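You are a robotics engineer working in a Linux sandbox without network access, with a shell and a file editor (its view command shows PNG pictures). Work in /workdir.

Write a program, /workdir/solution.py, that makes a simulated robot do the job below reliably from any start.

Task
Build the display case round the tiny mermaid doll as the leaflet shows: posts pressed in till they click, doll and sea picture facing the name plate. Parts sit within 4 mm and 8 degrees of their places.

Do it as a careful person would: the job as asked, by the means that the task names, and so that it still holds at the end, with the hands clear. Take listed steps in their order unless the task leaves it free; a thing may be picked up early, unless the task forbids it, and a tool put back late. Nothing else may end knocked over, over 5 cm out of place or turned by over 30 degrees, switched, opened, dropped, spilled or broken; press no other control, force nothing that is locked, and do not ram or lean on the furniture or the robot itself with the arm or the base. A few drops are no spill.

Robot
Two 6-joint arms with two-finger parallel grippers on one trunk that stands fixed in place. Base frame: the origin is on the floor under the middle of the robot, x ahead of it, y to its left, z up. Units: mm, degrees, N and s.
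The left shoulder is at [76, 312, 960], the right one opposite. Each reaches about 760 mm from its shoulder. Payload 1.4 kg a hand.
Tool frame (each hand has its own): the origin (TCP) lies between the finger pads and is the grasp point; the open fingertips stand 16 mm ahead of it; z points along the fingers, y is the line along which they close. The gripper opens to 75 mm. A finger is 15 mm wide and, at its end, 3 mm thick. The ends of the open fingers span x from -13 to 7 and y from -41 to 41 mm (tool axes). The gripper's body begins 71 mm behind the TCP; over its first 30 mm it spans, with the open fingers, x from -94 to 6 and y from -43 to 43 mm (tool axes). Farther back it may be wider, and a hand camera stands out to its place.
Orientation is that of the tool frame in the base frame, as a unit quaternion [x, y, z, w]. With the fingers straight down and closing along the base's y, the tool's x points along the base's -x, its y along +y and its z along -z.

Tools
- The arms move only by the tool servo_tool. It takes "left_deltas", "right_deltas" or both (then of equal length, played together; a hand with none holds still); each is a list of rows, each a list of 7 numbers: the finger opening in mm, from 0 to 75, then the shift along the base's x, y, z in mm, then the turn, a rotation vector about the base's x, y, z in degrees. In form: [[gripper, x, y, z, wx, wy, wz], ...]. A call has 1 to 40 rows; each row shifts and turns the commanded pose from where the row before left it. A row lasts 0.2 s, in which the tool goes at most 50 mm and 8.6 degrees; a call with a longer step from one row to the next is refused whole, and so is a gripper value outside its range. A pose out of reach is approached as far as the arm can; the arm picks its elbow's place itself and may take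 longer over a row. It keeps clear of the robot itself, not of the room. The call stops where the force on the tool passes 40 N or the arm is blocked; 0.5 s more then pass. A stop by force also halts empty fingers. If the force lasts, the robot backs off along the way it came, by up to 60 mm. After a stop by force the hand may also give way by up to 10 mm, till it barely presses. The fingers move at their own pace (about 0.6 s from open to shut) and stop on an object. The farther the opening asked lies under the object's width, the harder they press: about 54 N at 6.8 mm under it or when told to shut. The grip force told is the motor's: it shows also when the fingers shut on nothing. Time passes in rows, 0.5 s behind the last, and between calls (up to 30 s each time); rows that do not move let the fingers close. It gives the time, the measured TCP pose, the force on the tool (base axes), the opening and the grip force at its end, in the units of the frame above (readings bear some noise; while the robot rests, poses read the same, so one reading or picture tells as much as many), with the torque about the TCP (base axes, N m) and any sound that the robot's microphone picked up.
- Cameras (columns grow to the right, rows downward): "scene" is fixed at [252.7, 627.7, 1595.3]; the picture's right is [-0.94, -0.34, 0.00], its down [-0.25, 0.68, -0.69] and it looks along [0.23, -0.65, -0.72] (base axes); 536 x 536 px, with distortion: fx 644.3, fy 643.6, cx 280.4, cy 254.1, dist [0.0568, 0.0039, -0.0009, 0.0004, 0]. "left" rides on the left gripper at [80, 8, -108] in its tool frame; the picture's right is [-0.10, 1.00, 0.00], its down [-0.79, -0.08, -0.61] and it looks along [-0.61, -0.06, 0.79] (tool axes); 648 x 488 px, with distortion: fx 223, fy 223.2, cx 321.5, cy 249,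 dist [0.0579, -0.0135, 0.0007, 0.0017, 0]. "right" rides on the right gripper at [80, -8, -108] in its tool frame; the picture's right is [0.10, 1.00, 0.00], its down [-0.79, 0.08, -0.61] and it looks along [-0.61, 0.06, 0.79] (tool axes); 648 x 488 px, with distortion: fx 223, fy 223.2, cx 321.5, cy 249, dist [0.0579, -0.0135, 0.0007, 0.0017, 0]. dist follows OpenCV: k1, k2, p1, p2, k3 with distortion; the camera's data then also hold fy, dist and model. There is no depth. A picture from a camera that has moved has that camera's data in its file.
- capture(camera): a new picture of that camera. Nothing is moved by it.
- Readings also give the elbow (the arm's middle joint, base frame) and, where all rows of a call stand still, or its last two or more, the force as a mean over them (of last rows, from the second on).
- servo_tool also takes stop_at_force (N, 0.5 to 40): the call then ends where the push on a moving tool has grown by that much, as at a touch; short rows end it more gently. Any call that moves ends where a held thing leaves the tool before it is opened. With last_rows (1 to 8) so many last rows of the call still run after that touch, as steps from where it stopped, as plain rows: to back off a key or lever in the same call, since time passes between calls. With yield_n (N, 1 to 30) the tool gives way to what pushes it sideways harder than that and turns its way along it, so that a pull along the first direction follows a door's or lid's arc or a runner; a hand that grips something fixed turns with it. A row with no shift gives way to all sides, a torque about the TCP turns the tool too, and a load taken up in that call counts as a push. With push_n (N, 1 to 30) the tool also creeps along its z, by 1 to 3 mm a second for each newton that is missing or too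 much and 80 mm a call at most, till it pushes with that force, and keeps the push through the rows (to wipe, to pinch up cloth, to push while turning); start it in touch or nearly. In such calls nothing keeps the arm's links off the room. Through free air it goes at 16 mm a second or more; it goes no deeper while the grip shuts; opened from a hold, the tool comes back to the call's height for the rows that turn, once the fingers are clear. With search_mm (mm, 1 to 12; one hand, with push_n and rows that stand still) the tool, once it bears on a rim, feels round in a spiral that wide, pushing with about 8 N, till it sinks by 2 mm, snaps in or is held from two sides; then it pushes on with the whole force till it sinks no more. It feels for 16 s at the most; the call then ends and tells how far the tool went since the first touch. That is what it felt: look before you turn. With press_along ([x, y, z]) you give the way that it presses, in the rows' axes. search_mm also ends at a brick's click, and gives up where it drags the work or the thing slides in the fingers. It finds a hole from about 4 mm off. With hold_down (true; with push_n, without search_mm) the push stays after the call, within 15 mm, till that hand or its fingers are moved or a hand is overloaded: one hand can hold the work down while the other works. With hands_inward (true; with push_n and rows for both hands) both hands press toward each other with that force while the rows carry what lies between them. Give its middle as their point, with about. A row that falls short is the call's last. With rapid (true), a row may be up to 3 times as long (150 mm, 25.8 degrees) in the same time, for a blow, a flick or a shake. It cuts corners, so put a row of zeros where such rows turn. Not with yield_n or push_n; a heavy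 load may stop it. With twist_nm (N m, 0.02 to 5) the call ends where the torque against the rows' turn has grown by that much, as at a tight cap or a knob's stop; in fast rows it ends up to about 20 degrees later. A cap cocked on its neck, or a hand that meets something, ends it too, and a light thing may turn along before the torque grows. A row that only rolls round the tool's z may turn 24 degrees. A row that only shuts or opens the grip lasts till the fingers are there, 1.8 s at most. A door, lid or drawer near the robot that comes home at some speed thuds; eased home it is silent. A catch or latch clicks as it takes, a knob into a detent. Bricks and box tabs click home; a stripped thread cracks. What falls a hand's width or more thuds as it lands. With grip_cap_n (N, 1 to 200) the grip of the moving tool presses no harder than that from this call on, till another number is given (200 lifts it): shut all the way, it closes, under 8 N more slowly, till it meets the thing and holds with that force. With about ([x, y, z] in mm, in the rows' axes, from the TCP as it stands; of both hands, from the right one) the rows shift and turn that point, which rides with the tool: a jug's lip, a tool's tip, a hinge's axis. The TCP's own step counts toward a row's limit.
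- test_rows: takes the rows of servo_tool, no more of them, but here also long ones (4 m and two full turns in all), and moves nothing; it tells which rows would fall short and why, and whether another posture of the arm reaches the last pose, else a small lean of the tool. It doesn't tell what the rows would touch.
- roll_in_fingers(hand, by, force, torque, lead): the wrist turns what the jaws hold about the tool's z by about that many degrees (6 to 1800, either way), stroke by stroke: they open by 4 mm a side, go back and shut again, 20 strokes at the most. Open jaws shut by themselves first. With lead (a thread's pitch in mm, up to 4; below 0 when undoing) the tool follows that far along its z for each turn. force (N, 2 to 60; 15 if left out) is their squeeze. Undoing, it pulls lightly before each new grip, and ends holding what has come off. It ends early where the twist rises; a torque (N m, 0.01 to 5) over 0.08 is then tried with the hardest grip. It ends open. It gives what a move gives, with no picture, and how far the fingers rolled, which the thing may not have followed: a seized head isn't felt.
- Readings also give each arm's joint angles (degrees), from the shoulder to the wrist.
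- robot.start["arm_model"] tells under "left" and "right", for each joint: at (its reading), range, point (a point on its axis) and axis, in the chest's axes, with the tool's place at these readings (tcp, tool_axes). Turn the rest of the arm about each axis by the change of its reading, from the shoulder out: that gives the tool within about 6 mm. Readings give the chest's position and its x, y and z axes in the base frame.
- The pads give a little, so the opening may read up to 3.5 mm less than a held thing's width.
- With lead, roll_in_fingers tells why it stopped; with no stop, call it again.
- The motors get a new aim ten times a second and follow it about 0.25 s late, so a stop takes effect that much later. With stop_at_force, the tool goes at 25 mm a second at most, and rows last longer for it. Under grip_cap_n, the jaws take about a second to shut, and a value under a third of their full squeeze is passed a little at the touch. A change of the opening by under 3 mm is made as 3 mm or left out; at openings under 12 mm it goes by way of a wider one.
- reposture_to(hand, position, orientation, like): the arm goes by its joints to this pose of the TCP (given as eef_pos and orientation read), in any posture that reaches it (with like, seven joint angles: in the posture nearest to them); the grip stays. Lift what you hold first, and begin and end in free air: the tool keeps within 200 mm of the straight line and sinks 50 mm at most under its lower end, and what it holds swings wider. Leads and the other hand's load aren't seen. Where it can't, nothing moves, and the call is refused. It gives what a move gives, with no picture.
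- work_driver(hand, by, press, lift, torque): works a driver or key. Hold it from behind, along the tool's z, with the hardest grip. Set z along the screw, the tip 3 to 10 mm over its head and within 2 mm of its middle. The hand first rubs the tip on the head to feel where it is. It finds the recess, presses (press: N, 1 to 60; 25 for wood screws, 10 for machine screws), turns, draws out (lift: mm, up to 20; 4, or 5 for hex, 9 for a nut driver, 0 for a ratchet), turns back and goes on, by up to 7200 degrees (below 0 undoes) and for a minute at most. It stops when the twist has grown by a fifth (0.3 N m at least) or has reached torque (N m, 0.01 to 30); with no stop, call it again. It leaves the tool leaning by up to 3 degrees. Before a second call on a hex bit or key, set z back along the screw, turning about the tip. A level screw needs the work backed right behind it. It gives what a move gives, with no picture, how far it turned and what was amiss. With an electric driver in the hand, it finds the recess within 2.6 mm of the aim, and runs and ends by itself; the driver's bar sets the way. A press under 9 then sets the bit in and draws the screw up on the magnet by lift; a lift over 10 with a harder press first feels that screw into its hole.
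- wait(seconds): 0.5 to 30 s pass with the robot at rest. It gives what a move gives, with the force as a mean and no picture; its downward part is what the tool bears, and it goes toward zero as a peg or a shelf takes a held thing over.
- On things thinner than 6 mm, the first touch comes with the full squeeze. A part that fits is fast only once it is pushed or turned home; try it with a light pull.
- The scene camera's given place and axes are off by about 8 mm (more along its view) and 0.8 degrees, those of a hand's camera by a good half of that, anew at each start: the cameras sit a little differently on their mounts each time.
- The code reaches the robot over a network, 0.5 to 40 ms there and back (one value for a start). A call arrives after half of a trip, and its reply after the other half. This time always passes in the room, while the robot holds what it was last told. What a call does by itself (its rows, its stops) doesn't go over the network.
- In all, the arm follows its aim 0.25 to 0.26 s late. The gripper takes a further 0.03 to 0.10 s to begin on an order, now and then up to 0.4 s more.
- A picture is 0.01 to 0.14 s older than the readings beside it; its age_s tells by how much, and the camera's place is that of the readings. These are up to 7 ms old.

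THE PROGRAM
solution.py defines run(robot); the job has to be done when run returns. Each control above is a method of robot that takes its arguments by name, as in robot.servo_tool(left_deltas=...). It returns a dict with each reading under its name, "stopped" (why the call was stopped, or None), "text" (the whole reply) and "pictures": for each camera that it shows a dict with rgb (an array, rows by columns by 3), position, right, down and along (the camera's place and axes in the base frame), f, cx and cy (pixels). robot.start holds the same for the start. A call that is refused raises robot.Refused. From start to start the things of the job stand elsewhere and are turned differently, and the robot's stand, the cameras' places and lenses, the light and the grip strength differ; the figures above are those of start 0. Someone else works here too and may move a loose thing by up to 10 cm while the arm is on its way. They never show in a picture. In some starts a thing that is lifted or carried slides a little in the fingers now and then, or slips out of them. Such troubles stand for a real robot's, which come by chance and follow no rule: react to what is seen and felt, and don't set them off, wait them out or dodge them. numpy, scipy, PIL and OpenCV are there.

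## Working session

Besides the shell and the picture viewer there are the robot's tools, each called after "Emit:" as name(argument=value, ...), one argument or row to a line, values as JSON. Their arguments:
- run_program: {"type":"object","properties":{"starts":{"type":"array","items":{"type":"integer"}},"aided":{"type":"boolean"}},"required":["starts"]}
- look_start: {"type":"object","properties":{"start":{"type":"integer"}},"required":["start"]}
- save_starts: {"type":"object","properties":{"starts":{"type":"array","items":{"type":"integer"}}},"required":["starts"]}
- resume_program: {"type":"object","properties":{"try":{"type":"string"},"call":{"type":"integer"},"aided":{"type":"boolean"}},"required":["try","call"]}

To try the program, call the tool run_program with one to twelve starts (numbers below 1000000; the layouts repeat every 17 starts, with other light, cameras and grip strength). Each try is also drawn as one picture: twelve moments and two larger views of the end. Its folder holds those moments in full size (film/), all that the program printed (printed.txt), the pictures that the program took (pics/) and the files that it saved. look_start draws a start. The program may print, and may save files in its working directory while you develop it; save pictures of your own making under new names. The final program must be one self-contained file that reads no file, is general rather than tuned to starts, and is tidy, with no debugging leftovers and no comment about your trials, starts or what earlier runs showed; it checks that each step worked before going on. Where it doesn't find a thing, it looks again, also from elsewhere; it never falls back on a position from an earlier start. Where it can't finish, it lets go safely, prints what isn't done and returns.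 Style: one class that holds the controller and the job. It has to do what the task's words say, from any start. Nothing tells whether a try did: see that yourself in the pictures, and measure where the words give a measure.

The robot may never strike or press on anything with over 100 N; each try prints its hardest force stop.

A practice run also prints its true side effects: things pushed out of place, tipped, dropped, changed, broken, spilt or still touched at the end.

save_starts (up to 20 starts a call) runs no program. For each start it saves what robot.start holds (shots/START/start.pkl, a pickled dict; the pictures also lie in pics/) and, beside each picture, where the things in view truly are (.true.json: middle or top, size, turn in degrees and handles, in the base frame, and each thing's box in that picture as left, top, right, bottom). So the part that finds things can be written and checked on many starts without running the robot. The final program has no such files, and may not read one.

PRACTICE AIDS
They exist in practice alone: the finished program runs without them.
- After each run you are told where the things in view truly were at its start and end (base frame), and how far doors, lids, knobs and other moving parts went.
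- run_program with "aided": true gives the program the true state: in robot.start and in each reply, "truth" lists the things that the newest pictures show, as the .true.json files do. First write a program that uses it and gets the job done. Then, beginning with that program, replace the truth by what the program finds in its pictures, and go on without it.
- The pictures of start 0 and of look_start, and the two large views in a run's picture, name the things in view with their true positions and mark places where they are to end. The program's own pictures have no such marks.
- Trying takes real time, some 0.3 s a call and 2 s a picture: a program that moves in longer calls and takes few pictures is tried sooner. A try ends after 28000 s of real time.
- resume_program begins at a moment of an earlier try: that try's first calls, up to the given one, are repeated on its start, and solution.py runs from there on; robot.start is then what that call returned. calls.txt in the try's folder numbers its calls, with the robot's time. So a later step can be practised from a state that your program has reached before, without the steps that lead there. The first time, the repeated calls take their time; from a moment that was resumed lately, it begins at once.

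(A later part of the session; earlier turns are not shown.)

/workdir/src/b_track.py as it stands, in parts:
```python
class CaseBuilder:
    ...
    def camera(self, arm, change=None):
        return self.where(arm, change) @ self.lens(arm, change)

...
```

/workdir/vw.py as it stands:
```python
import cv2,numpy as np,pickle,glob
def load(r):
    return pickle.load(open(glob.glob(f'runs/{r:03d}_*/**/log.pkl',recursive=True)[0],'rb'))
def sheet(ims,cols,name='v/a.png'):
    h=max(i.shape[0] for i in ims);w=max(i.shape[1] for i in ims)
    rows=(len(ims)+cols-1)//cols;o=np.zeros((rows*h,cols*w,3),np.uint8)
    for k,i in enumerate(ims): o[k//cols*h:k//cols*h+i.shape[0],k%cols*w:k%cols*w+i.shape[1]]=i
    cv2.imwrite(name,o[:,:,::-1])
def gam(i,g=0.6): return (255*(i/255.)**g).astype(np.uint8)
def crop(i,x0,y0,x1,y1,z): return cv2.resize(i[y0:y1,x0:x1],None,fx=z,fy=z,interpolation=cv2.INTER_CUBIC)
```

```bash
cd /workdir
python3 -c "
from vw import *
a=cv2.imread('runs/006_start0/ov016.jpg')[:,:,::-1];b=cv2.imread('runs/006_start0/ov013.jpg')[:,:,::-1]
c=pickle.load(open('runs/006_start0/shot013.pkl','rb'))[1]['rgb']
sheet([a[:640,320:960][::-1,::-1],b[:640,320:960][::-1,::-1],crop(gam(c,.55),280,70,360,150,8)[::-1,::-1]],3)
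"
```

```text
(no output)
```

View /workdir/v/a.png

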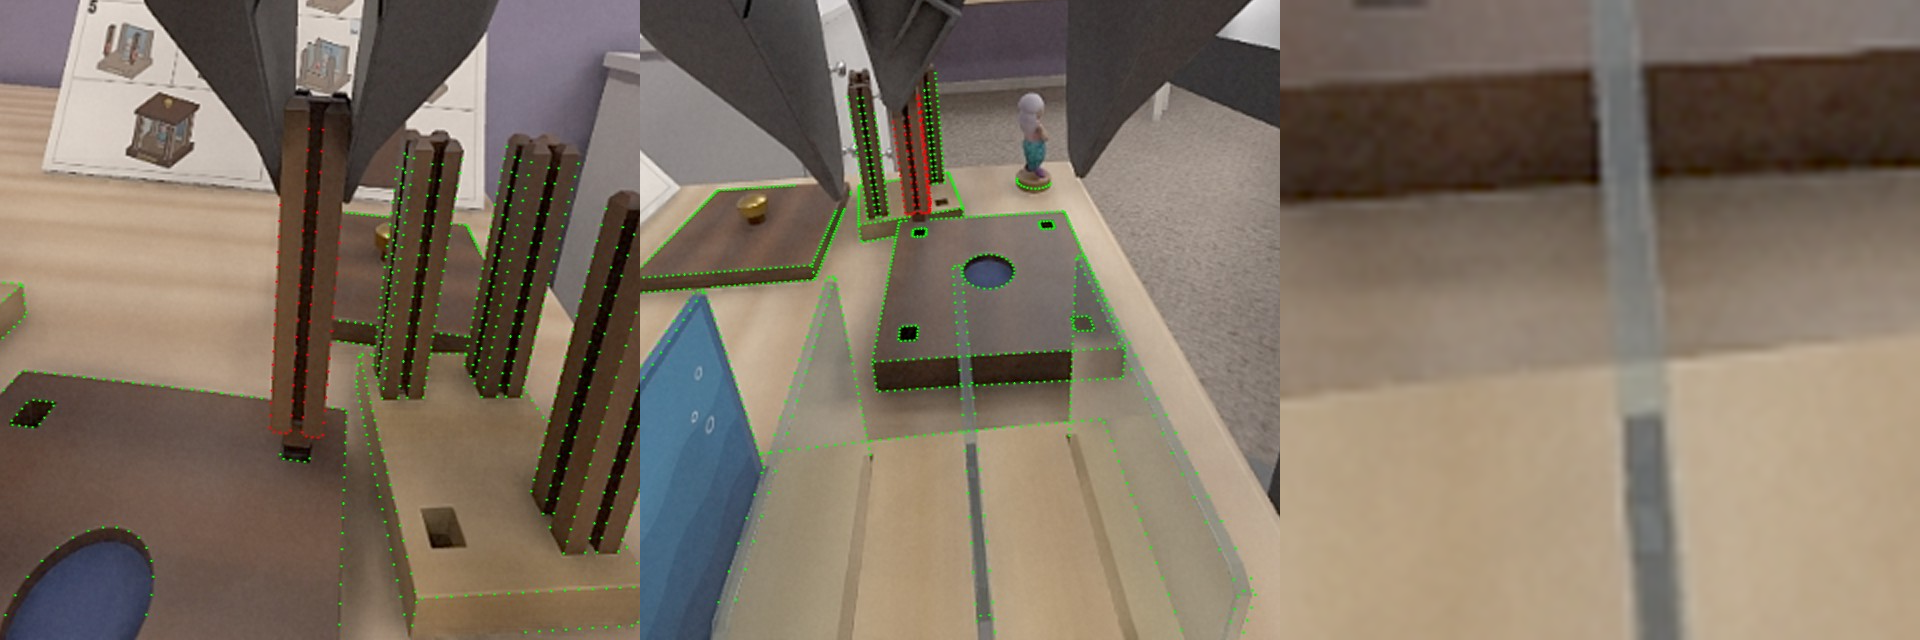

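```bash
cd /workdir && ls -la . src runs && cat mk2.sh && wc -l src/*
```

```text
.:
total 268
drwxr-xr-x  9 agent agent   4096 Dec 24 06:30 .
drwxr-xr-x 22 root  root    4096 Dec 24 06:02 ..
drwxr-xr-x  2 agent agent   4096 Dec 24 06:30 __pycache__
-rw-r--r--  1 agent agent   3542 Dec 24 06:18 ba.py
-rw-r--r--  1 agent agent 121225 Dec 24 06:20 cams.pkl
-rw-r--r--  1 agent agent   2378 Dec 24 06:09 dev.py
-rw-r--r--  1 agent agent   3643 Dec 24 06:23 fing.py
-rw-r--r--  1 agent agent    864 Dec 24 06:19 geom.pkl
-rw-r--r--  1 agent agent    830 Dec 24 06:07 k0.py
-rw-r--r--  1 agent agent   2985 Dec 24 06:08 kin.py
-rwxr-xr-x  1 agent agent    171 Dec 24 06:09 mk.sh
-rwxr-xr-x  1 agent agent    131 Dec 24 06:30 mk2.sh
-rw-r--r--  1 agent agent   1018 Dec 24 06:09 p1.py
-rw-r--r--  1 agent agent   1323 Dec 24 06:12 p2.py
-rw-r--r--  1 agent agent    974 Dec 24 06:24 p3.py
drwxr-xr-x  2 agent agent   4096 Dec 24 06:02 pics
drwxr-xr-x  8 agent agent   4096 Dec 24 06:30 runs
drwxr-xr-x 19 agent agent   4096 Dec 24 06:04 shots
-rw-r--r--  1 agent agent  36116 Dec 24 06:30 solution.py
drwxr-xr-x  2 agent agent   4096 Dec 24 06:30 src
drwxr-xr-x  3 agent agent   4096 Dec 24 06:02 start0
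-rw-r--r--  1 agent agent    671 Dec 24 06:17 t1.py
-rw-r--r--  1 agent agent    534 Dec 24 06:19 t2.py
-rw-r--r--  1 agent agent   1730 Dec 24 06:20 t3.py
-rw-r--r--  1 agent agent    648 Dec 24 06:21 t4.py
drwxr-xr-x  2 agent agent   4096 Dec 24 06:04 v
-rw-r--r--  1 agent agent   7134 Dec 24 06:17 vis.py
-rw-r--r--  1 agent agent    611 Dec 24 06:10 vw.py

runs:
total 32
drwxr-xr-x 8 agent agent 4096 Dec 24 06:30 .
drwxr-xr-x 9 agent agent 4096 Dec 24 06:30 ..
drwxr-xr-x 4 agent agent 4096 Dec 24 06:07 002_start0
drwxr-xr-x 4 agent agent 4096 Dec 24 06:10 003_start0
drwxr-xr-x 4 agent agent 4096 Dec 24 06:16 004_start0
drwxr-xr-x 4 agent agent 4096 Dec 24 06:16 004_start17
drwxr-xr-x 4 agent agent 4096 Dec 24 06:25 005_start0
drwxr-xr-x 4 agent agent 4096 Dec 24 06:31 006_start0

src:
total 52
drwxr-xr-x 2 agent agent  4096 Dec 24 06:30 .
drwxr-xr-x 9 agent agent  4096 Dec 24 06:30 ..
-rw-r--r-- 1 agent agent 14930 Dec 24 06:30 a_head.py
-rw-r--r-- 1 agent agent 11262 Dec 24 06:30 b_track.py
-rw-r--r-- 1 agent agent  4535 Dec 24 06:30 c_move.py
-rw-r--r-- 1 agent agent  2096 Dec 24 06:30 dev_base.py
-rw-r--r-- 1 agent agent  3293 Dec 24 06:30 dev_e1.py
#!/bin/bash
cd /workdir; cat src/[a-c]_*.py $(ls src/[d-y]_*.py 2>/dev/null) "$@" > solution.py; python3 -m py_compile solution.py
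  337 src/a_head.py
  212 src/b_track.py
   87 src/c_move.py
   34 src/dev_base.py
   34 src/dev_e1.py
  704 total
```

```bash
cd /workdir && cat src/a_head.py
```

```text
"""Builds the display case round the mermaid doll, in the leaflet's order.

The hand cameras track the edges of the known parts. One Kalman filter holds where the parts are
(on the table, in their holders or in a hand) and how each arm and camera differs from its readings.
Lengths are in mm, angles in degrees and poses are 4 x 4 matrices.
"""
from types import SimpleNamespace as Record

import cv2
import numpy as np
from scipy.spatial.transform import Rotation

UP = np.array([0.0, 0.0, 1.0])
TABLE = 730.0

# The arm's six moving joints: limits, half the width of their friction band, and the band's middle.
JOINT_LOW = np.array([-148.0, -88, 14, -88, 2, -118])
JOINT_HIGH = np.array([173.0, 118, 175, 88, 178, 118])
FRICTION = np.array([0.3, 1.3, 0.85, 0.85, 0.72, 0.55])
DROOP = np.array([0.0, 0.1, 0.1, 0.1, 0.0, 0.0])
UPPER_ARM, FOREARM, WRIST, HAND = 264.0, np.array([-60.0, 0, 245]), 73.95, np.array([44.0, 0, 166.35])

# Layout of an arm's errors in the filter, with their usual sizes.
OFFSET, MOUNT, SAG, RISE, PLAY = slice(0, 6), slice(6, 12), slice(12, 15), 15, slice(16, 22)
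PLAY_SPREAD = np.array([0.15, 0.06, 0.08, 0.08, 0.1, 0.06])
ARM_SPREAD = np.r_[[1.2] * 6, 4, 4, 5, [0.4] * 3, 0.04, 0.15, 0.3, 4, PLAY_SPREAD]
USUAL_SAG = np.array([0.04, 0.3, 0.85])

# A finger's outline as its hand's camera sees it (tool axes; y is counted from the pad).
FINGER = np.array([[6.9, 21.2, -45.4], [6.6, 7.5, -12.0], [6.4, 2.7, 15.65],
                   [5.2, 0.4, 16.4], [-6.3, -0.3, 13.7], [-47.2, 2.1, -31.9]])

# The kit. A thing's origin is in the middle of its underside and its front looks along its -y.
PLINTH_TOP, HOLE_PITCH, RECESS_DEPTH = 22.0, 50.0, 4.0
POST_LENGTH, TENON = 126.0, 11.0
PANE_WIDTH, PANE_HEIGHT = 91.0, 113.0
CASE_TOP = PLINTH_TOP + POST_LENGTH - TENON


# ---------------------------------------------------------------- geometry

def frame(turn=np.eye(3), place=(0, 0, 0)):
    pose = np.eye(4)
    pose[:3, :3], pose[:3, 3] = turn, place
    return pose


def shift(x=0.0, y=0.0, z=0.0):
    return frame(place=(x, y, z))


def spin(x=0.0, y=0.0, z=0.0):
    return frame(cv2.Rodrigues(np.radians([x, y, z]))[0])


def twist(step):
    """The pose that is shifted by step[:3] and turned by the rotation vector step[3:]."""
    return frame(cv2.Rodrigues(np.radians(step[3:6]))[0], step[:3])


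def untwist(pose):
    return np.r_[pose[:3, 3], Rotation.from_matrix(pose[:3, :3]).as_rotvec(degrees=True)]


def inv(pose):
    return frame(pose[:3, :3].T, -pose[:3, :3].T @ pose[:3, 3])


def carry(pose, points):
    return np.asarray(points, float) @ pose[:3, :3].T + pose[:3, 3]


def gap(start, end):
    """Shift and turn from one pose to another, in the axes that both are given in."""
    return untwist(frame(end[:3, :3] @ start[:3, :3].T, end[:3, 3] - start[:3, 3]))


def stepped(pose, step):
    """The pose after a shift and a turn about its own origin, in the axes that it is given in."""
    return frame(twist(step)[:3, :3] @ pose[:3, :3], pose[:3, 3] + step[:3])


def heading(pose):
    return np.degrees(np.arctan2(pose[1, 0], pose[0, 0]))


def wrap(angle, period=360):
    return (angle + period / 2) % period - period / 2


def norm(vectors):
    return np.linalg.norm(vectors, axis=-1)


def hand_pose(place, azimuth, lean):
    """Fingers leaning from straight down toward the azimuth, closing level, the camera trailing."""
    return shift(*place) @ spin(z=azimuth) @ spin(y=180 - lean)


# ---------------------------------------------------------------- kinematics (side: left -1, right 1)

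def chain(side, joints):
    """The tool's pose and the places of shoulder, elbow and the two wrist joints."""
    pose = shift(60, -300 * side, 960) @ spin(z=side * joints[0]) @ shift(20)
    places = [pose[:3, 3]]
    for angle, link in zip(joints[1:4], ((0, 0, UPPER_ARM), FOREARM, (0, 0, WRIST))):
        pose = pose @ spin(y=angle) @ shift(*link)
        places.append(pose[:3, 3])
    return pose @ spin(x=side * (joints[4] - 90)) @ spin(z=side * joints[5]) @ shift(*HAND), np.array(places)


def solve(side, pose):
    """Joint angles for a tool pose; beyond reach the elbow's angle goes on falling below its limit."""
    wrist = carry(pose, -HAND) - [60, -300 * side, 960]
    azimuth = np.degrees(np.arctan2(wrist[1], wrist[0]))
    local = spin(z=-azimuth) @ pose
    pitch = np.arctan2(local[0, 2], local[2, 2])
    pitch += 2 * np.pi * (pitch < -np.pi / 2)
    yaw = np.degrees(np.arcsin(np.clip(-local[1, 2], -1, 1)))
    roll = heading(spin(x=-yaw) @ spin(y=-np.degrees(pitch)) @ local)
    out, rise = np.hypot(*wrist[:2]) - 20 - WRIST * np.sin(pitch), wrist[2] - WRIST * np.cos(pitch)
    forearm = norm(FOREARM)
    cosine = (out ** 2 + rise ** 2 - UPPER_ARM ** 2 - forearm ** 2) / (2 * UPPER_ARM * forearm)
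    bend = np.arccos(max(cosine, -1)) if cosine <= 1 else -np.sqrt(2 * (cosine - 1))
    shoulder = np.arctan2(out, rise) - np.arctan2(forearm * np.sin(bend), UPPER_ARM + forearm * np.cos(bend))
    elbow = bend + np.arctan2(-FOREARM[0], FOREARM[2])
    return np.array([side * azimuth, *np.degrees([shoulder, elbow, pitch - shoulder - elbow]),
                     side * yaw + 90, side * roll])


def joint_room(joints):
    """Degrees to the nearest joint limit; the stretched elbow counts as nearer than it is."""
    room = np.minimum(joints - JOINT_LOW, JOINT_HIGH - joints)
    return min(room.min(), (joints[2] - JOINT_LOW[2]) / 2)


def bending(side, joints):
    """How the links' weight loads the joints (N m), in one column for each kind of joint."""
    pose, (shoulder, elbow, pitch, wrist) = chain(side, joints)
    level = spin(z=side * joints[0])[:3, 1]
    masses = [(0.9, (shoulder + elbow) / 2), (1.0, (elbow + pitch) / 2), (0.4, (pitch + wrist) / 2),
              (1.0, wrist + pose[:3, :3] @ [10, 0, 60])]
    axes = [level, level, level, side * np.cross(level, wrist - pitch) / WRIST]
    loads = np.zeros((6, 3))
    for j, (place, axis, kind) in enumerate(zip((shoulder, elbow, pitch, wrist), axes, (0, 0, 1, 2))):
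        moment = sum(mass * (middle - place) for mass, middle in masses[j:])
        loads[j + 1, kind] = -9.81e-3 * np.cross(moment, UP) @ axis
    return loads


def jacobian(side, joints):
    pose = chain(side, joints)[0]
    return np.array([gap(pose, chain(side, joints + 0.01 * unit)[0]) for unit in np.eye(6)]).T / 0.01


# ---------------------------------------------------------------- shapes

def edge(start, end, face_a, face_b, spacing=4.0, dark=(0, 0, 0)):
    """Points on an edge. Each row: place, direction, the normals of its two faces, the way to its darker side."""
    start, end = np.asarray(start, float), np.asarray(end, float)
    length = norm(end - start)
    along = (end - start) / length
    inset = min(1.5, length / 4)
    places = start + np.linspace(inset, length - inset, max(2, int(length / spacing)))[:, None] * along
    return np.c_[places, np.tile(np.r_[along, face_a, face_b, dark], (len(places), 1))]


def sides(half_x, half_y):
    """For each side of a rectangle: its normal, its direction and its two ends."""
    half = np.array([half_x, half_y, 0])
    for out, along in (((1, 0, 0), (0, 1, 0)), ((0, 1, 0), (-1, 0, 0)), ((-1, 0, 0), (0, -1, 0)), ((0, -1, 0), (1, 0, 0))):
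        out, along = np.array(out, float), np.array(along, float)
        yield out, along, (out - along) * half, (out + along) * half


def box_edges(half_x, half_y, low, high, top=True, bottom=True, spacing=4.0):
    edges = []
    for out, along, a, b in sides(half_x, half_y):
        edges.append(edge(b + low * UP, b + high * UP, out, along, spacing))
        if top:
            edges.append(edge(a + high * UP, b + high * UP, out, UP, spacing))
        if bottom:
            edges.append(edge(a + low * UP, b + low * UP, out, out, spacing))
    return edges


def ring(radius, height, count=28):
    angle = np.arange(count) * 2 * np.pi / count
    c, s, zero = np.cos(angle), np.sin(angle), 0 * angle
    return np.c_[radius * c, radius * s, zero + height, -s, c, zero, np.tile(np.r_[UP, UP, 0, 0, 0], (count, 1))]


def shape(edges, *boxes, clear=False):
    """Edges to track, and boxes (half x, half y, low, high) that take up room and, unless clear, hide things."""
    return Record(edges=np.vstack(edges), clear=clear,
                  boxes=[(np.array([-x, -y, low], float), np.array([x, y, high], float)) for x, y, low, high in boxes])


def plinth_shape():
    edges = box_edges(67.9, 67.9, 0, PLINTH_TOP) + [ring(17.75, PLINTH_TOP)]
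    for _, _, _, corner in sides(HOLE_PITCH, HOLE_PITCH):
        middle = corner + PLINTH_TOP * UP
        edges += [edge(middle + a, middle + b, UP, UP, 2.5, -out) for out, _, a, b in sides(5.3, 5.3)]
    return shape(edges, (68, 68, 0, PLINTH_TOP))


def post_shape():
    edges = box_edges(9, 9, TENON, POST_LENGTH - 4, top=False, bottom=False, spacing=5)
    for out, along, a, b in sides(9, 9):
        for way in (along, -along):
            lip = 9 * out + 1.95 * way
            edges.append(edge(lip + TENON * UP, lip + (POST_LENGTH - 6) * UP, out, out, 6, -way))
            edges.append(edge(lip + TENON * UP, 9 * (out + way) + TENON * UP, out, out, 2))
    return shape(edges, (9, 9, TENON, POST_LENGTH), (5, 5, 0, TENON))


def pane_shape(clear):
    return shape(box_edges(PANE_WIDTH / 2 - 0.1, 1.5, 0, PANE_HEIGHT - 0.1), (PANE_WIDTH / 2, 1.5, 0, PANE_HEIGHT), clear=clear)


def finger_shape(opening):
    edges = []
    for way in (-1, 1):
        line = (FINGER + [0, opening / 2, 0]) * [1, way, 1]
        edges += [edge(a, b, (0.6, 0, -0.8), (0.6, 0, -0.8), 3) for a, b in zip(line, line[1:])]
    return shape(edges)


SHAPES = {
    "plinth": plinth_shape(),
    "block": shape(box_edges(35.8, 44.9, 0, 17.5), (36, 45, 0, 18)),
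    "rack": shape(box_edges(53.1, 84.1, 0, 19.8), (53, 84, 0, 20)),
    "lid": shape(box_edges(65.85, 65.85, 0.5, 13.9), (66, 66, 0, 14), (11, 11, 14, 39)),
    "doll": shape([ring(17, 8)], (17, 17, 0, 8), (15, 11, 8, 72), (10, 11, 72, 97)),
    "post": post_shape(),
    "pane": pane_shape(True),
    "backdrop": pane_shape(False),
}


# ---------------------------------------------------------------- pictures

def picture(data):
    """A camera's picture with its lens, its reported pose and a copy in which dark and light edges weigh alike."""
    u, _, v = np.linalg.svd(np.array([data["right"], data["down"], data["along"]]).T)
    rgb = np.asarray(data["rgb"])
    return Record(rgb=rgb, told=frame(u @ v, data["position"]), size=np.array(rgb.shape[1::-1]),
                  focal=np.array([data["f"], data.get("fy", data["f"])]), middle=np.array([data["cx"], data["cy"]]),
                  dist=np.array(data.get("dist", np.zeros(5)), float), masked=np.zeros(rgb.shape[:2], np.uint8),
                  soft=cv2.GaussianBlur(16 * np.sqrt(rgb.astype(np.float32) + 4), (0, 0), 0.5))


def project(pic, points):
    """Pixels of points that are given in the camera's axes."""
    depth = np.maximum(points[..., 2], 1e-3)
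    x, y = np.clip(points[..., 0] / depth, -1.9, 1.9), np.clip(points[..., 1] / depth, -1.5, 1.5)
    k1, k2, p1, p2, k3 = pic.dist
    r = x * x + y * y
    gain = 1 + r * (k1 + r * (k2 + r * k3))
    return np.stack([x * gain + 2 * p1 * x * y + p2 * (r + 2 * x * x),
                     y * gain + p1 * (r + 2 * y * y) + 2 * p2 * x * y], -1) * pic.focal + pic.middle


def in_view(pic, points):
    """Which points (camera axes) fall in the picture and not on the robot's own hand."""
    pixels = project(pic, points)
    inside = (points[..., 2] > 20) & (pixels > 3).all(-1) & (pixels < pic.size - 4).all(-1)
    cell = np.clip(pixels.round().astype(int), 0, pic.size - 1)
    return inside & (pic.masked[cell[..., 1], cell[..., 0]] == 0)


def sample(image, pixels):
    """The image's values between its pixels."""
    flat = pixels.reshape(-1, 2).astype(np.float32)
    grid = np.resize(flat, (len(flat) // 1000 + 1, 1000, 2))
    values = cv2.remap(image, grid[..., 0], grid[..., 1], cv2.INTER_CUBIC, borderMode=cv2.BORDER_REPLICATE)
    return values.reshape(-1, *image.shape[2:])[:len(flat)].reshape(pixels.shape[:-1] + image.shape[2:])


def behind(eye, points, boxes, pad):
    """Which points lie behind one of the boxes as seen from the eye (all in the boxes' axes)."""
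    rays = points - eye
    rays[np.abs(rays) < 1e-9] = 1e-9
    hidden = np.zeros(len(points), bool)
    for low, high in boxes:
        a, b = (low - pad - eye) / rays, (high + pad - eye) / rays
        enter, leave = np.minimum(a, b).max(1), np.maximum(a, b).min(1)
        hidden |= (enter < leave) & (enter < 1) & (leave > 0)
    return hidden


def edge_pixels(pic, pose, edges):
    """Pixel, normal and direction of edge points, and +1 or -1 where the normal is known to point to the dark."""
    pixels = project(pic, carry(pose, edges[:, :3]))
    along = project(pic, carry(pose, edges[:, :3] + edges[:, 3:6])) - pixels
    along /= norm(along)[:, None] + 1e-9
    across = along[:, ::-1] * [1, -1]
    dark = ((project(pic, carry(pose, edges[:, :3] + edges[:, 12:15])) - pixels) * across).sum(1)
    return pixels, across, along, np.sign(dark.round(3))


def find_edges(pic, pixels, across, along, dark, reach):
    """How far along each normal the likeliest edge lies, and how much it is to be trusted (0 to 1)."""
    steps = np.arange(-reach - 1, reach + 1.01, 0.5)
    line = pixels[:, None] + steps[:, None] * across[:, None]
    profile = sum(sample(pic.soft, line + k * along[:, None]) for k in (-1, 0, 1)) / 3
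    slope = profile[:, 2:] - profile[:, :-2]
    strength = norm(slope)
    inner, steps = strength[:, 1:-1], steps[2:-2]
    peak = (inner >= strength[:, :-2]) & (inner > strength[:, 2:]) & (slope.sum(2)[:, 1:-1] * dark[:, None] <= 0)
    score = peak * np.sqrt(inner) * np.exp(-0.5 * (steps / (0.8 * reach)) ** 2)
    row, best = np.arange(len(pixels)), score.argmax(1)
    a, b, c = (strength[row, best + k] for k in range(3))
    found = score[row, best] > 0
    return found * (steps[best] + 0.25 * (a - c) / np.minimum(a - 2 * b + c, -1e-6)), found * np.clip((b - 3) / 8, 0, 1)


def edge_score(pic, poses, edges):
    """For each of several poses (thing in camera axes), the mean contrast across the edges."""
    poses = np.asarray(poses)
    place = lambda points: np.einsum("nij,kj->nki", poses[:, :3, :3], points) + poses[:, None, :3, 3]
    points = place(edges[:, :3])
    pixels = project(pic, points)
    along = project(pic, place(edges[:, :3] + edges[:, 3:6])) - pixels
    across = along[..., ::-1] * [1, -1] / (norm(along)[..., None] + 1e-9)
    contrast = norm(sample(pic.soft, pixels + 1.2 * across) - sample(pic.soft, pixels - 1.2 * across))
    return (np.minimum(contrast, 25) * in_view(pic, points)).mean(1)


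def grid(*axes):
    return np.stack(np.meshgrid(*axes, indexing="ij"), -1).reshape(-1, len(axes))


def span(reach, step):
    return np.arange(-int(reach / step), int(reach / step) + 1) * float(step)
```

```bash
cd /workdir && cat src/b_track.py src/c_move.py
```

```text
class CaseBuilder:
    """The controller and the job."""

    def __init__(self, robot):
        self.robot = robot
        self.reading = robot.start
        self.cov = np.zeros((0, 0))
        self.things = {}
        self.arms = [self.new_arm("left", -1), self.new_arm("right", 1)]

    # ------------------------------------------------------------ what is known

    def new_slot(self, spread):
        """Makes room in the filter for quantities with the given uncertainties."""
        slot = np.arange(len(spread)) + len(self.cov)
        self.cov = np.pad(self.cov, (0, len(spread)))
        self.cov[slot, slot] = np.square(spread)
        return slot

    def new_arm(self, name, side):
        arm = Record(name=name, side=side, slot=self.new_slot(ARM_SPREAD), errors=np.zeros(len(ARM_SPREAD)),
                     opening=75.0, held=None, is_arm=True)
        arm.errors[SAG] = USUAL_SAG
        self.read_arm(arm)
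        arm.aim = arm.told
        arm.mount = inv(arm.told) @ picture(self.reading["pictures"][name]).told
        return arm

    def read_arm(self, arm):
        arm.joints = np.delete(self.reading[arm.name + "_joint angles"], 2)
        arm.loads = bending(arm.side, arm.joints)
        arm.told = frame(Rotation.from_quat(self.reading[arm.name + "_orientation"]).as_matrix(),
                         self.reading[arm.name + "_eef_pos"])
        arm.width = self.reading[arm.name + "_opening"]
        arm.force = np.array(self.reading[arm.name + "_force"])

    def other(self, arm):
        return self.arms[arm is self.arms[0]]

    def put(self, name, kind, parent, pose, spread, about=np.eye(4)):
        """Notes that a thing is at a pose in its parent (None: the room), forgetting where it was before."""
        if name not in self.things:
            self.things[name] = Record(name=name, kind=kind, shape=SHAPES[kind], slot=self.new_slot(np.zeros(6)),
                                       is_arm=False, built=False)
        thing = self.things[name]
        thing.parent, thing.pose = parent, pose
        self.cov[thing.slot] = self.cov[:, thing.slot] = 0
        self.loosen(thing, spread, about)
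        return thing

    def loosen(self, thing, spread, about=np.eye(4)):
        """Allows for the thing's having moved by so much along and round the axes of a frame given in its own."""
        ways = np.array([untwist(about @ twist(0.01 * unit) @ inv(about)) for unit in np.eye(6)]).T / 0.01
        self.cov[np.ix_(thing.slot, thing.slot)] += ways @ np.diag(np.square(spread) + 1e-6) @ ways.T

    def where(self, item, change=None):
        """The true pose of a thing or of an arm's tool, optionally after a change of the filter's state."""
        if item is None:
            return np.eye(4)
        if item.is_arm:
            errors = item.errors if change is None else item.errors + change[item.slot]
            joints = item.joints + errors[OFFSET] + item.loads @ errors[SAG] + errors[PLAY]
            return shift(z=errors[RISE]) @ chain(item.side, joints)[0]
        pose = self.where(item.parent, change) @ item.pose
        return pose if change is None else pose @ twist(change[item.slot])

    def lens(self, arm, change=None):
        """The camera's true pose in the tool frame."""
        return arm.mount @ twist((arm.errors if change is None else arm.errors + change[arm.slot])[MOUNT])

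    def camera(self, arm, change=None):
        return self.where(arm, change) @ self.lens(arm, change)

    def slots(self, item):
        if item is None:
            return []
        return list(item.slot) + ([] if item.is_arm else self.slots(item.parent))

    def sensitivity(self, pose_of, slots):
        """How a pose, in its own axes, changes with the filter's state."""
        back, result = inv(pose_of(None)), np.zeros((6, len(self.cov)))
        for slot in set(slots):
            change = np.zeros(len(self.cov))
            change[slot] = 0.01
            result[:, slot] = untwist(back @ pose_of(change)) / 0.01
        return result

    def accept(self, change, cov):
        self.cov = (cov + cov.T) / 2
        for arm in self.arms:
            arm.errors = arm.errors + change[arm.slot]
        for thing in self.things.values():
            thing.pose = thing.pose @ twist(change[thing.slot])

    # ------------------------------------------------------------ tracking

    def snap(self, arm):
        """A picture from a hand's camera, with that hand masked."""
        pic = picture(self.robot.capture(camera=arm.name)["pictures"][arm.name])
        pic.arm = arm
        self.mask_hand(pic)
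        return pic

    def mask_hand(self, pic):
        back = inv(self.lens(pic.arm))
        body = [(x, y, z) for x in (-94, 12) for y in (-62, 0, 62) for z in (-66, -110)]
        finger = np.r_[FINGER, [[7, 30, -70], [-90, 30, -70], [-90, 0, -70], [7, 0, -70]]]
        pic.masked[:] = 0
        for points in [body] + [(finger + [0, pic.arm.width / 2, 0]) * [1, way, 1] for way in (-1, 1)]:
            pixels = project(pic, carry(back, points))
            cv2.fillConvexPoly(pic.masked, cv2.convexHull(pixels.round().astype(np.int32)), 1)
        pic.masked[int(project(pic, carry(back, (12, 0, -90)))[1]):] = 1
        pic.masked = cv2.dilate(pic.masked, np.ones((7, 7), np.uint8))

    def hand_boxes(self, arm):
        """Boxes in the tool frame that enclose fingers, body, wrist and camera."""
        boxes = [((-96, -48, -105), (10, 48, -68)), ((-90, -40, -290), (0, 40, -100)), ((0, -22, -135), (98, 22, -92))]
        for back, thick, low, high in ((-15, 6, 2, 17), (-33, 10, -16, 2), (-58, 19, -40, -16), (-88, 30, -70, -40)):
            near, far = arm.width / 2, arm.width / 2 + thick
            boxes += [((back, near, low), (8, far, high)), ((back, -far, low), (8, -near, high))]
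        return [(np.array(low, float), np.array(high, float)) for low, high in boxes]

    def unhidden(self, pic, camera, points, poses, own=None):
        """Which points of the room the camera has in plain view."""
        seen = in_view(pic, carry(inv(camera), points))
        screens = [(poses[t.name], t.shape.boxes, -0.4 if t is own else 0.2 if own and (t is own.parent or t.parent is own) else 1.0)
                   for t in self.things.values() if not t.shape.clear]
        screens.append((poses["other hand"], self.hand_boxes(self.other(pic.arm)), 2.0))
        for pose, boxes, pad in screens:
            back = inv(pose)
            seen[seen] = ~behind(carry(back, camera[:3, 3]), carry(back, points[seen]), boxes, pad)
        return seen

    def poses(self, pic, change=None):
        poses = {thing.name: self.where(thing, change) for thing in self.things.values()}
        poses["other hand"] = self.where(self.other(pic.arm), change)
        return poses

    def seen_edges(self, pic, camera, thing, poses):
        edges = thing.shape.edges
        sight = carry(inv(poses[thing.name]), camera[:3, 3]) - edges[:, :3]
        facing = np.maximum((sight * edges[:, 6:9]).sum(1), (sight * edges[:, 9:12]).sum(1)) > 0.03 * norm(sight)
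        edges = edges[facing & (norm(sight) < 650)]
        return edges[self.unhidden(pic, camera, carry(poses[thing.name], edges[:, :3]), poses, thing)]

    def fit(self, targets, reaches):
        """Fits the state to edges. Each target has pic, pose_of(change) in camera axes, slots and edges_of(change).

        Gives the change of state and the new covariance, and notes in each target how many edge points
        should show (count) and what share of them were found in their place (share).
        """
        size = len(self.cov)
        change, cov = np.zeros(size), self.cov
        for target in targets:
            target.ways = self.sensitivity(target.pose_of, target.slots)
        for reach in reaches:
            for target in targets:
                pose, edges = target.pose_of(change), target.edges_of(change)
                pixels, across, along, dark = edge_pixels(target.pic, pose, edges)
                target.miss, target.trust = find_edges(target.pic, pixels, across, along, dark, reach)
                moved = [project(target.pic, carry(pose @ twist(0.01 * unit), edges[:, :3])) for unit in np.eye(6)]
                target.slope = np.stack([((m - pixels) * across).sum(1) / 0.01 for m in moved], 1)
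                target.miss = target.miss + target.slope @ (target.ways @ change)
            for scale in np.array([1, 0.6, 0.4, 0.4]) * reach:
                info, pull = np.zeros((size, size)), np.zeros(size)
                for target in targets:
                    left = target.miss - target.slope @ (target.ways @ change)
                    weighted = target.slope.T * (target.trust / (1 + (left / scale) ** 2) ** 2)
                    info += target.ways.T @ (weighted @ target.slope) @ target.ways
                    pull += target.ways.T @ (weighted @ target.miss)
                cov = np.linalg.solve(np.eye(size) + self.cov @ info, self.cov)
                change = cov @ pull
        for target in targets:
            left = target.miss - target.slope @ (target.ways @ change)
            target.count = len(left)
            target.share = ((np.abs(left) < 0.8) * np.minimum(2 * target.trust, 1)).sum() / max(len(left), 1)
        return change, cov

    def target(self, pic, thing):
        return Record(pic=pic, thing=thing, slots=self.slots(thing) + self.slots(pic.arm),
                      pose_of=lambda change: inv(self.camera(pic.arm, change)) @ self.where(thing, change),
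                      edges_of=lambda change: self.seen_edges(pic, self.camera(pic.arm, change), thing, self.poses(pic, change)))

    def calibrate_camera(self, pic):
        """Finds where the camera sits from the outline of its own fingers."""
        arm, edges = pic.arm, finger_shape(pic.arm.width).edges
        pic.masked[:] = 0
        steps = grid(span(13, 1), span(13, 1), span(16, 2))
        best = steps[edge_score(pic, [shift(*-step) @ inv(arm.mount) for step in steps], edges[::2]).argmax()]
        if not arm.errors[MOUNT].any():
            arm.errors[MOUNT][:3] = best
        target = Record(pic=pic, slots=list(arm.slot[MOUNT]), edges_of=lambda change: edges,
                        pose_of=lambda change: inv(self.lens(arm, change)))
        result = self.fit([target], (3, 2, 1.5))
        if target.share > 0.6:
            self.accept(*result)
        self.mask_hand(pic)
        return target.share > 0.6

    def track(self, pics, reaches=(5, 3, 2, 1.5)):
        """Updates the state from pictures; gives for each thing in view how well it matched (0 to 1)."""
        targets = [self.target(pic, thing) for pic in pics for thing in self.things.values() if thing.kind != "doll"]
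        targets = [target for target in targets if len(target.edges_of(None)) >= 12]
        result = self.fit(targets, reaches)
        good = [target for target in targets if target.share > 0.4]
        match = {}
        for name in {target.thing.name for target in targets}:
            own = [target for target in targets if target.thing.name == name]
            match[name] = sum(t.share * t.count for t in own) / max(sum(t.count for t in own), 1)
        self.accept(*(result if len(good) == len(targets) else self.fit(good, reaches)))
        return match

    # ------------------------------------------------------------ moving

    def command(self, arm, rows, **options):
        """Plays rows on one arm and takes in the readings. Gives why it stopped early, or None."""
        before = [a.joints for a in self.arms]
        for first in range(0, len(rows), 40):
            self.reading = self.robot.servo_tool(**{arm.name + "_deltas": rows[first:first + 40]}, **options)
            if self.reading["stopped"]:
                break
        for a, joints in zip(self.arms, before):
            self.read_arm(a)
            kept = np.exp(-np.abs(a.joints - joints) / 0.3 - 0.1 * (a is arm))
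            slot = a.slot[PLAY]
            a.errors[PLAY] *= kept
            self.cov[slot] *= kept[:, None]
            self.cov[:, slot] *= kept
            self.cov[slot, slot] += (1 - kept ** 2) * PLAY_SPREAD ** 2
        return self.reading["stopped"]

    def play(self, arm, aims, rest=1, **options):
        """Leads the arm's aim through poses, a row for each, and then rests for some rows."""
        rows = []
        for aim in list(aims) + [aims[-1] if len(aims) else arm.aim] * rest:
            step = gap(arm.aim, aim)
            count = int(max(norm(step[:3]) / 48, norm(step[3:]) / 8.4)) + 1
            rows += [[float(arm.opening), *map(float, step / count)]] * count
            arm.aim = aim
        stopped = self.command(arm, rows, **options)
        if stopped:
            arm.aim = arm.told
        return stopped

    def joints_for(self, arm, pose):
        """The readings at which the tool is truly at the pose."""
        joints = solve(arm.side, shift(z=-arm.errors[RISE]) @ pose)
        return joints - arm.errors[OFFSET] - bending(arm.side, joints) @ arm.errors[SAG]

    def follow(self, arm, path, rest=1, **options):
        """Goes through joint readings, aiming ahead of each by the friction of the joints that move."""
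        lead = np.clip(solve(arm.side, arm.aim) - arm.joints + DROOP, -FRICTION, FRICTION)
        aims, last = [], arm.joints
        for joints in path:
            share = np.clip(np.abs(joints - last) / 0.3, 0, 1)
            lead = lead + share * (0.9 * FRICTION * np.sign(joints - last) - lead)
            aims.append(chain(arm.side, joints + lead - DROOP)[0])
            last = joints
        return self.play(arm, aims, rest, **options)

    def line(self, arm, start, end, pace=25.0):
        """Joint readings along a straight line of true poses, at so many mm a row."""
        step = gap(start, end)
        count = int(max(norm(step[:3]) / pace, norm(step[3:]) / 6)) + 1
        return [self.joints_for(arm, stepped(start, step * k / count)) for k in range(1, count + 1)]

    def sweep(self, arm, start, end):
        """Joint readings along a straight line in joint space."""
        middle = chain(arm.side, (start + end) / 2)[0]
        steps = [gap(chain(arm.side, joints)[0], middle) for joints in (start, end)]
        count = int(sum(max(norm(step[:3]) / 32, norm(step[3:]) / 6.5) for step in steps)) + 1
        return [start + (end - start) * k / count for k in range(1, count + 1)]

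    def glide(self, arm, pose, pace=25.0, **options):
        return self.follow(arm, self.line(arm, self.where(arm), pose, pace), **options)

    def settle(self, arm, pose, point=(0, 0, 0), within=(1, 1, 1), tries=8):
        """Nudges the joints through their friction till a point of the tool frame is where the pose has it."""
        within = np.r_[within, 0.8, 0.8, 0.8]
        spot = shift(*point)
        for _ in range(tries):
            now = self.where(arm) @ spot
            miss = gap(now, pose @ spot) / within
            if np.abs(miss).max() < 1:
                return True
            base = chain(arm.side, arm.joints)[0] @ spot
            ways = np.array([gap(base, chain(arm.side, arm.joints + 0.01 * unit)[0] @ spot) / within
                             for unit in np.eye(6)]).T / 0.01
            step = np.linalg.solve(ways.T @ ways + 0.6 * np.eye(6), ways.T @ miss)
            lead = solve(arm.side, arm.aim) - arm.joints + DROOP
            way = np.sign(step) * (np.abs(step) > 0.06)
            lead = np.where(way == 0, lead, way * np.maximum(way * lead, 0.65 * FRICTION))
            self.play(arm, [chain(arm.side, arm.joints + 0.85 * step + lead - DROOP)[0]])
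        return np.abs(gap(self.where(arm) @ spot, pose @ spot) / within).max() < 1

    def set_fingers(self, arm, opening, rest=1, **options):
        arm.opening = opening
        self.play(arm, [], rest, **options)
```

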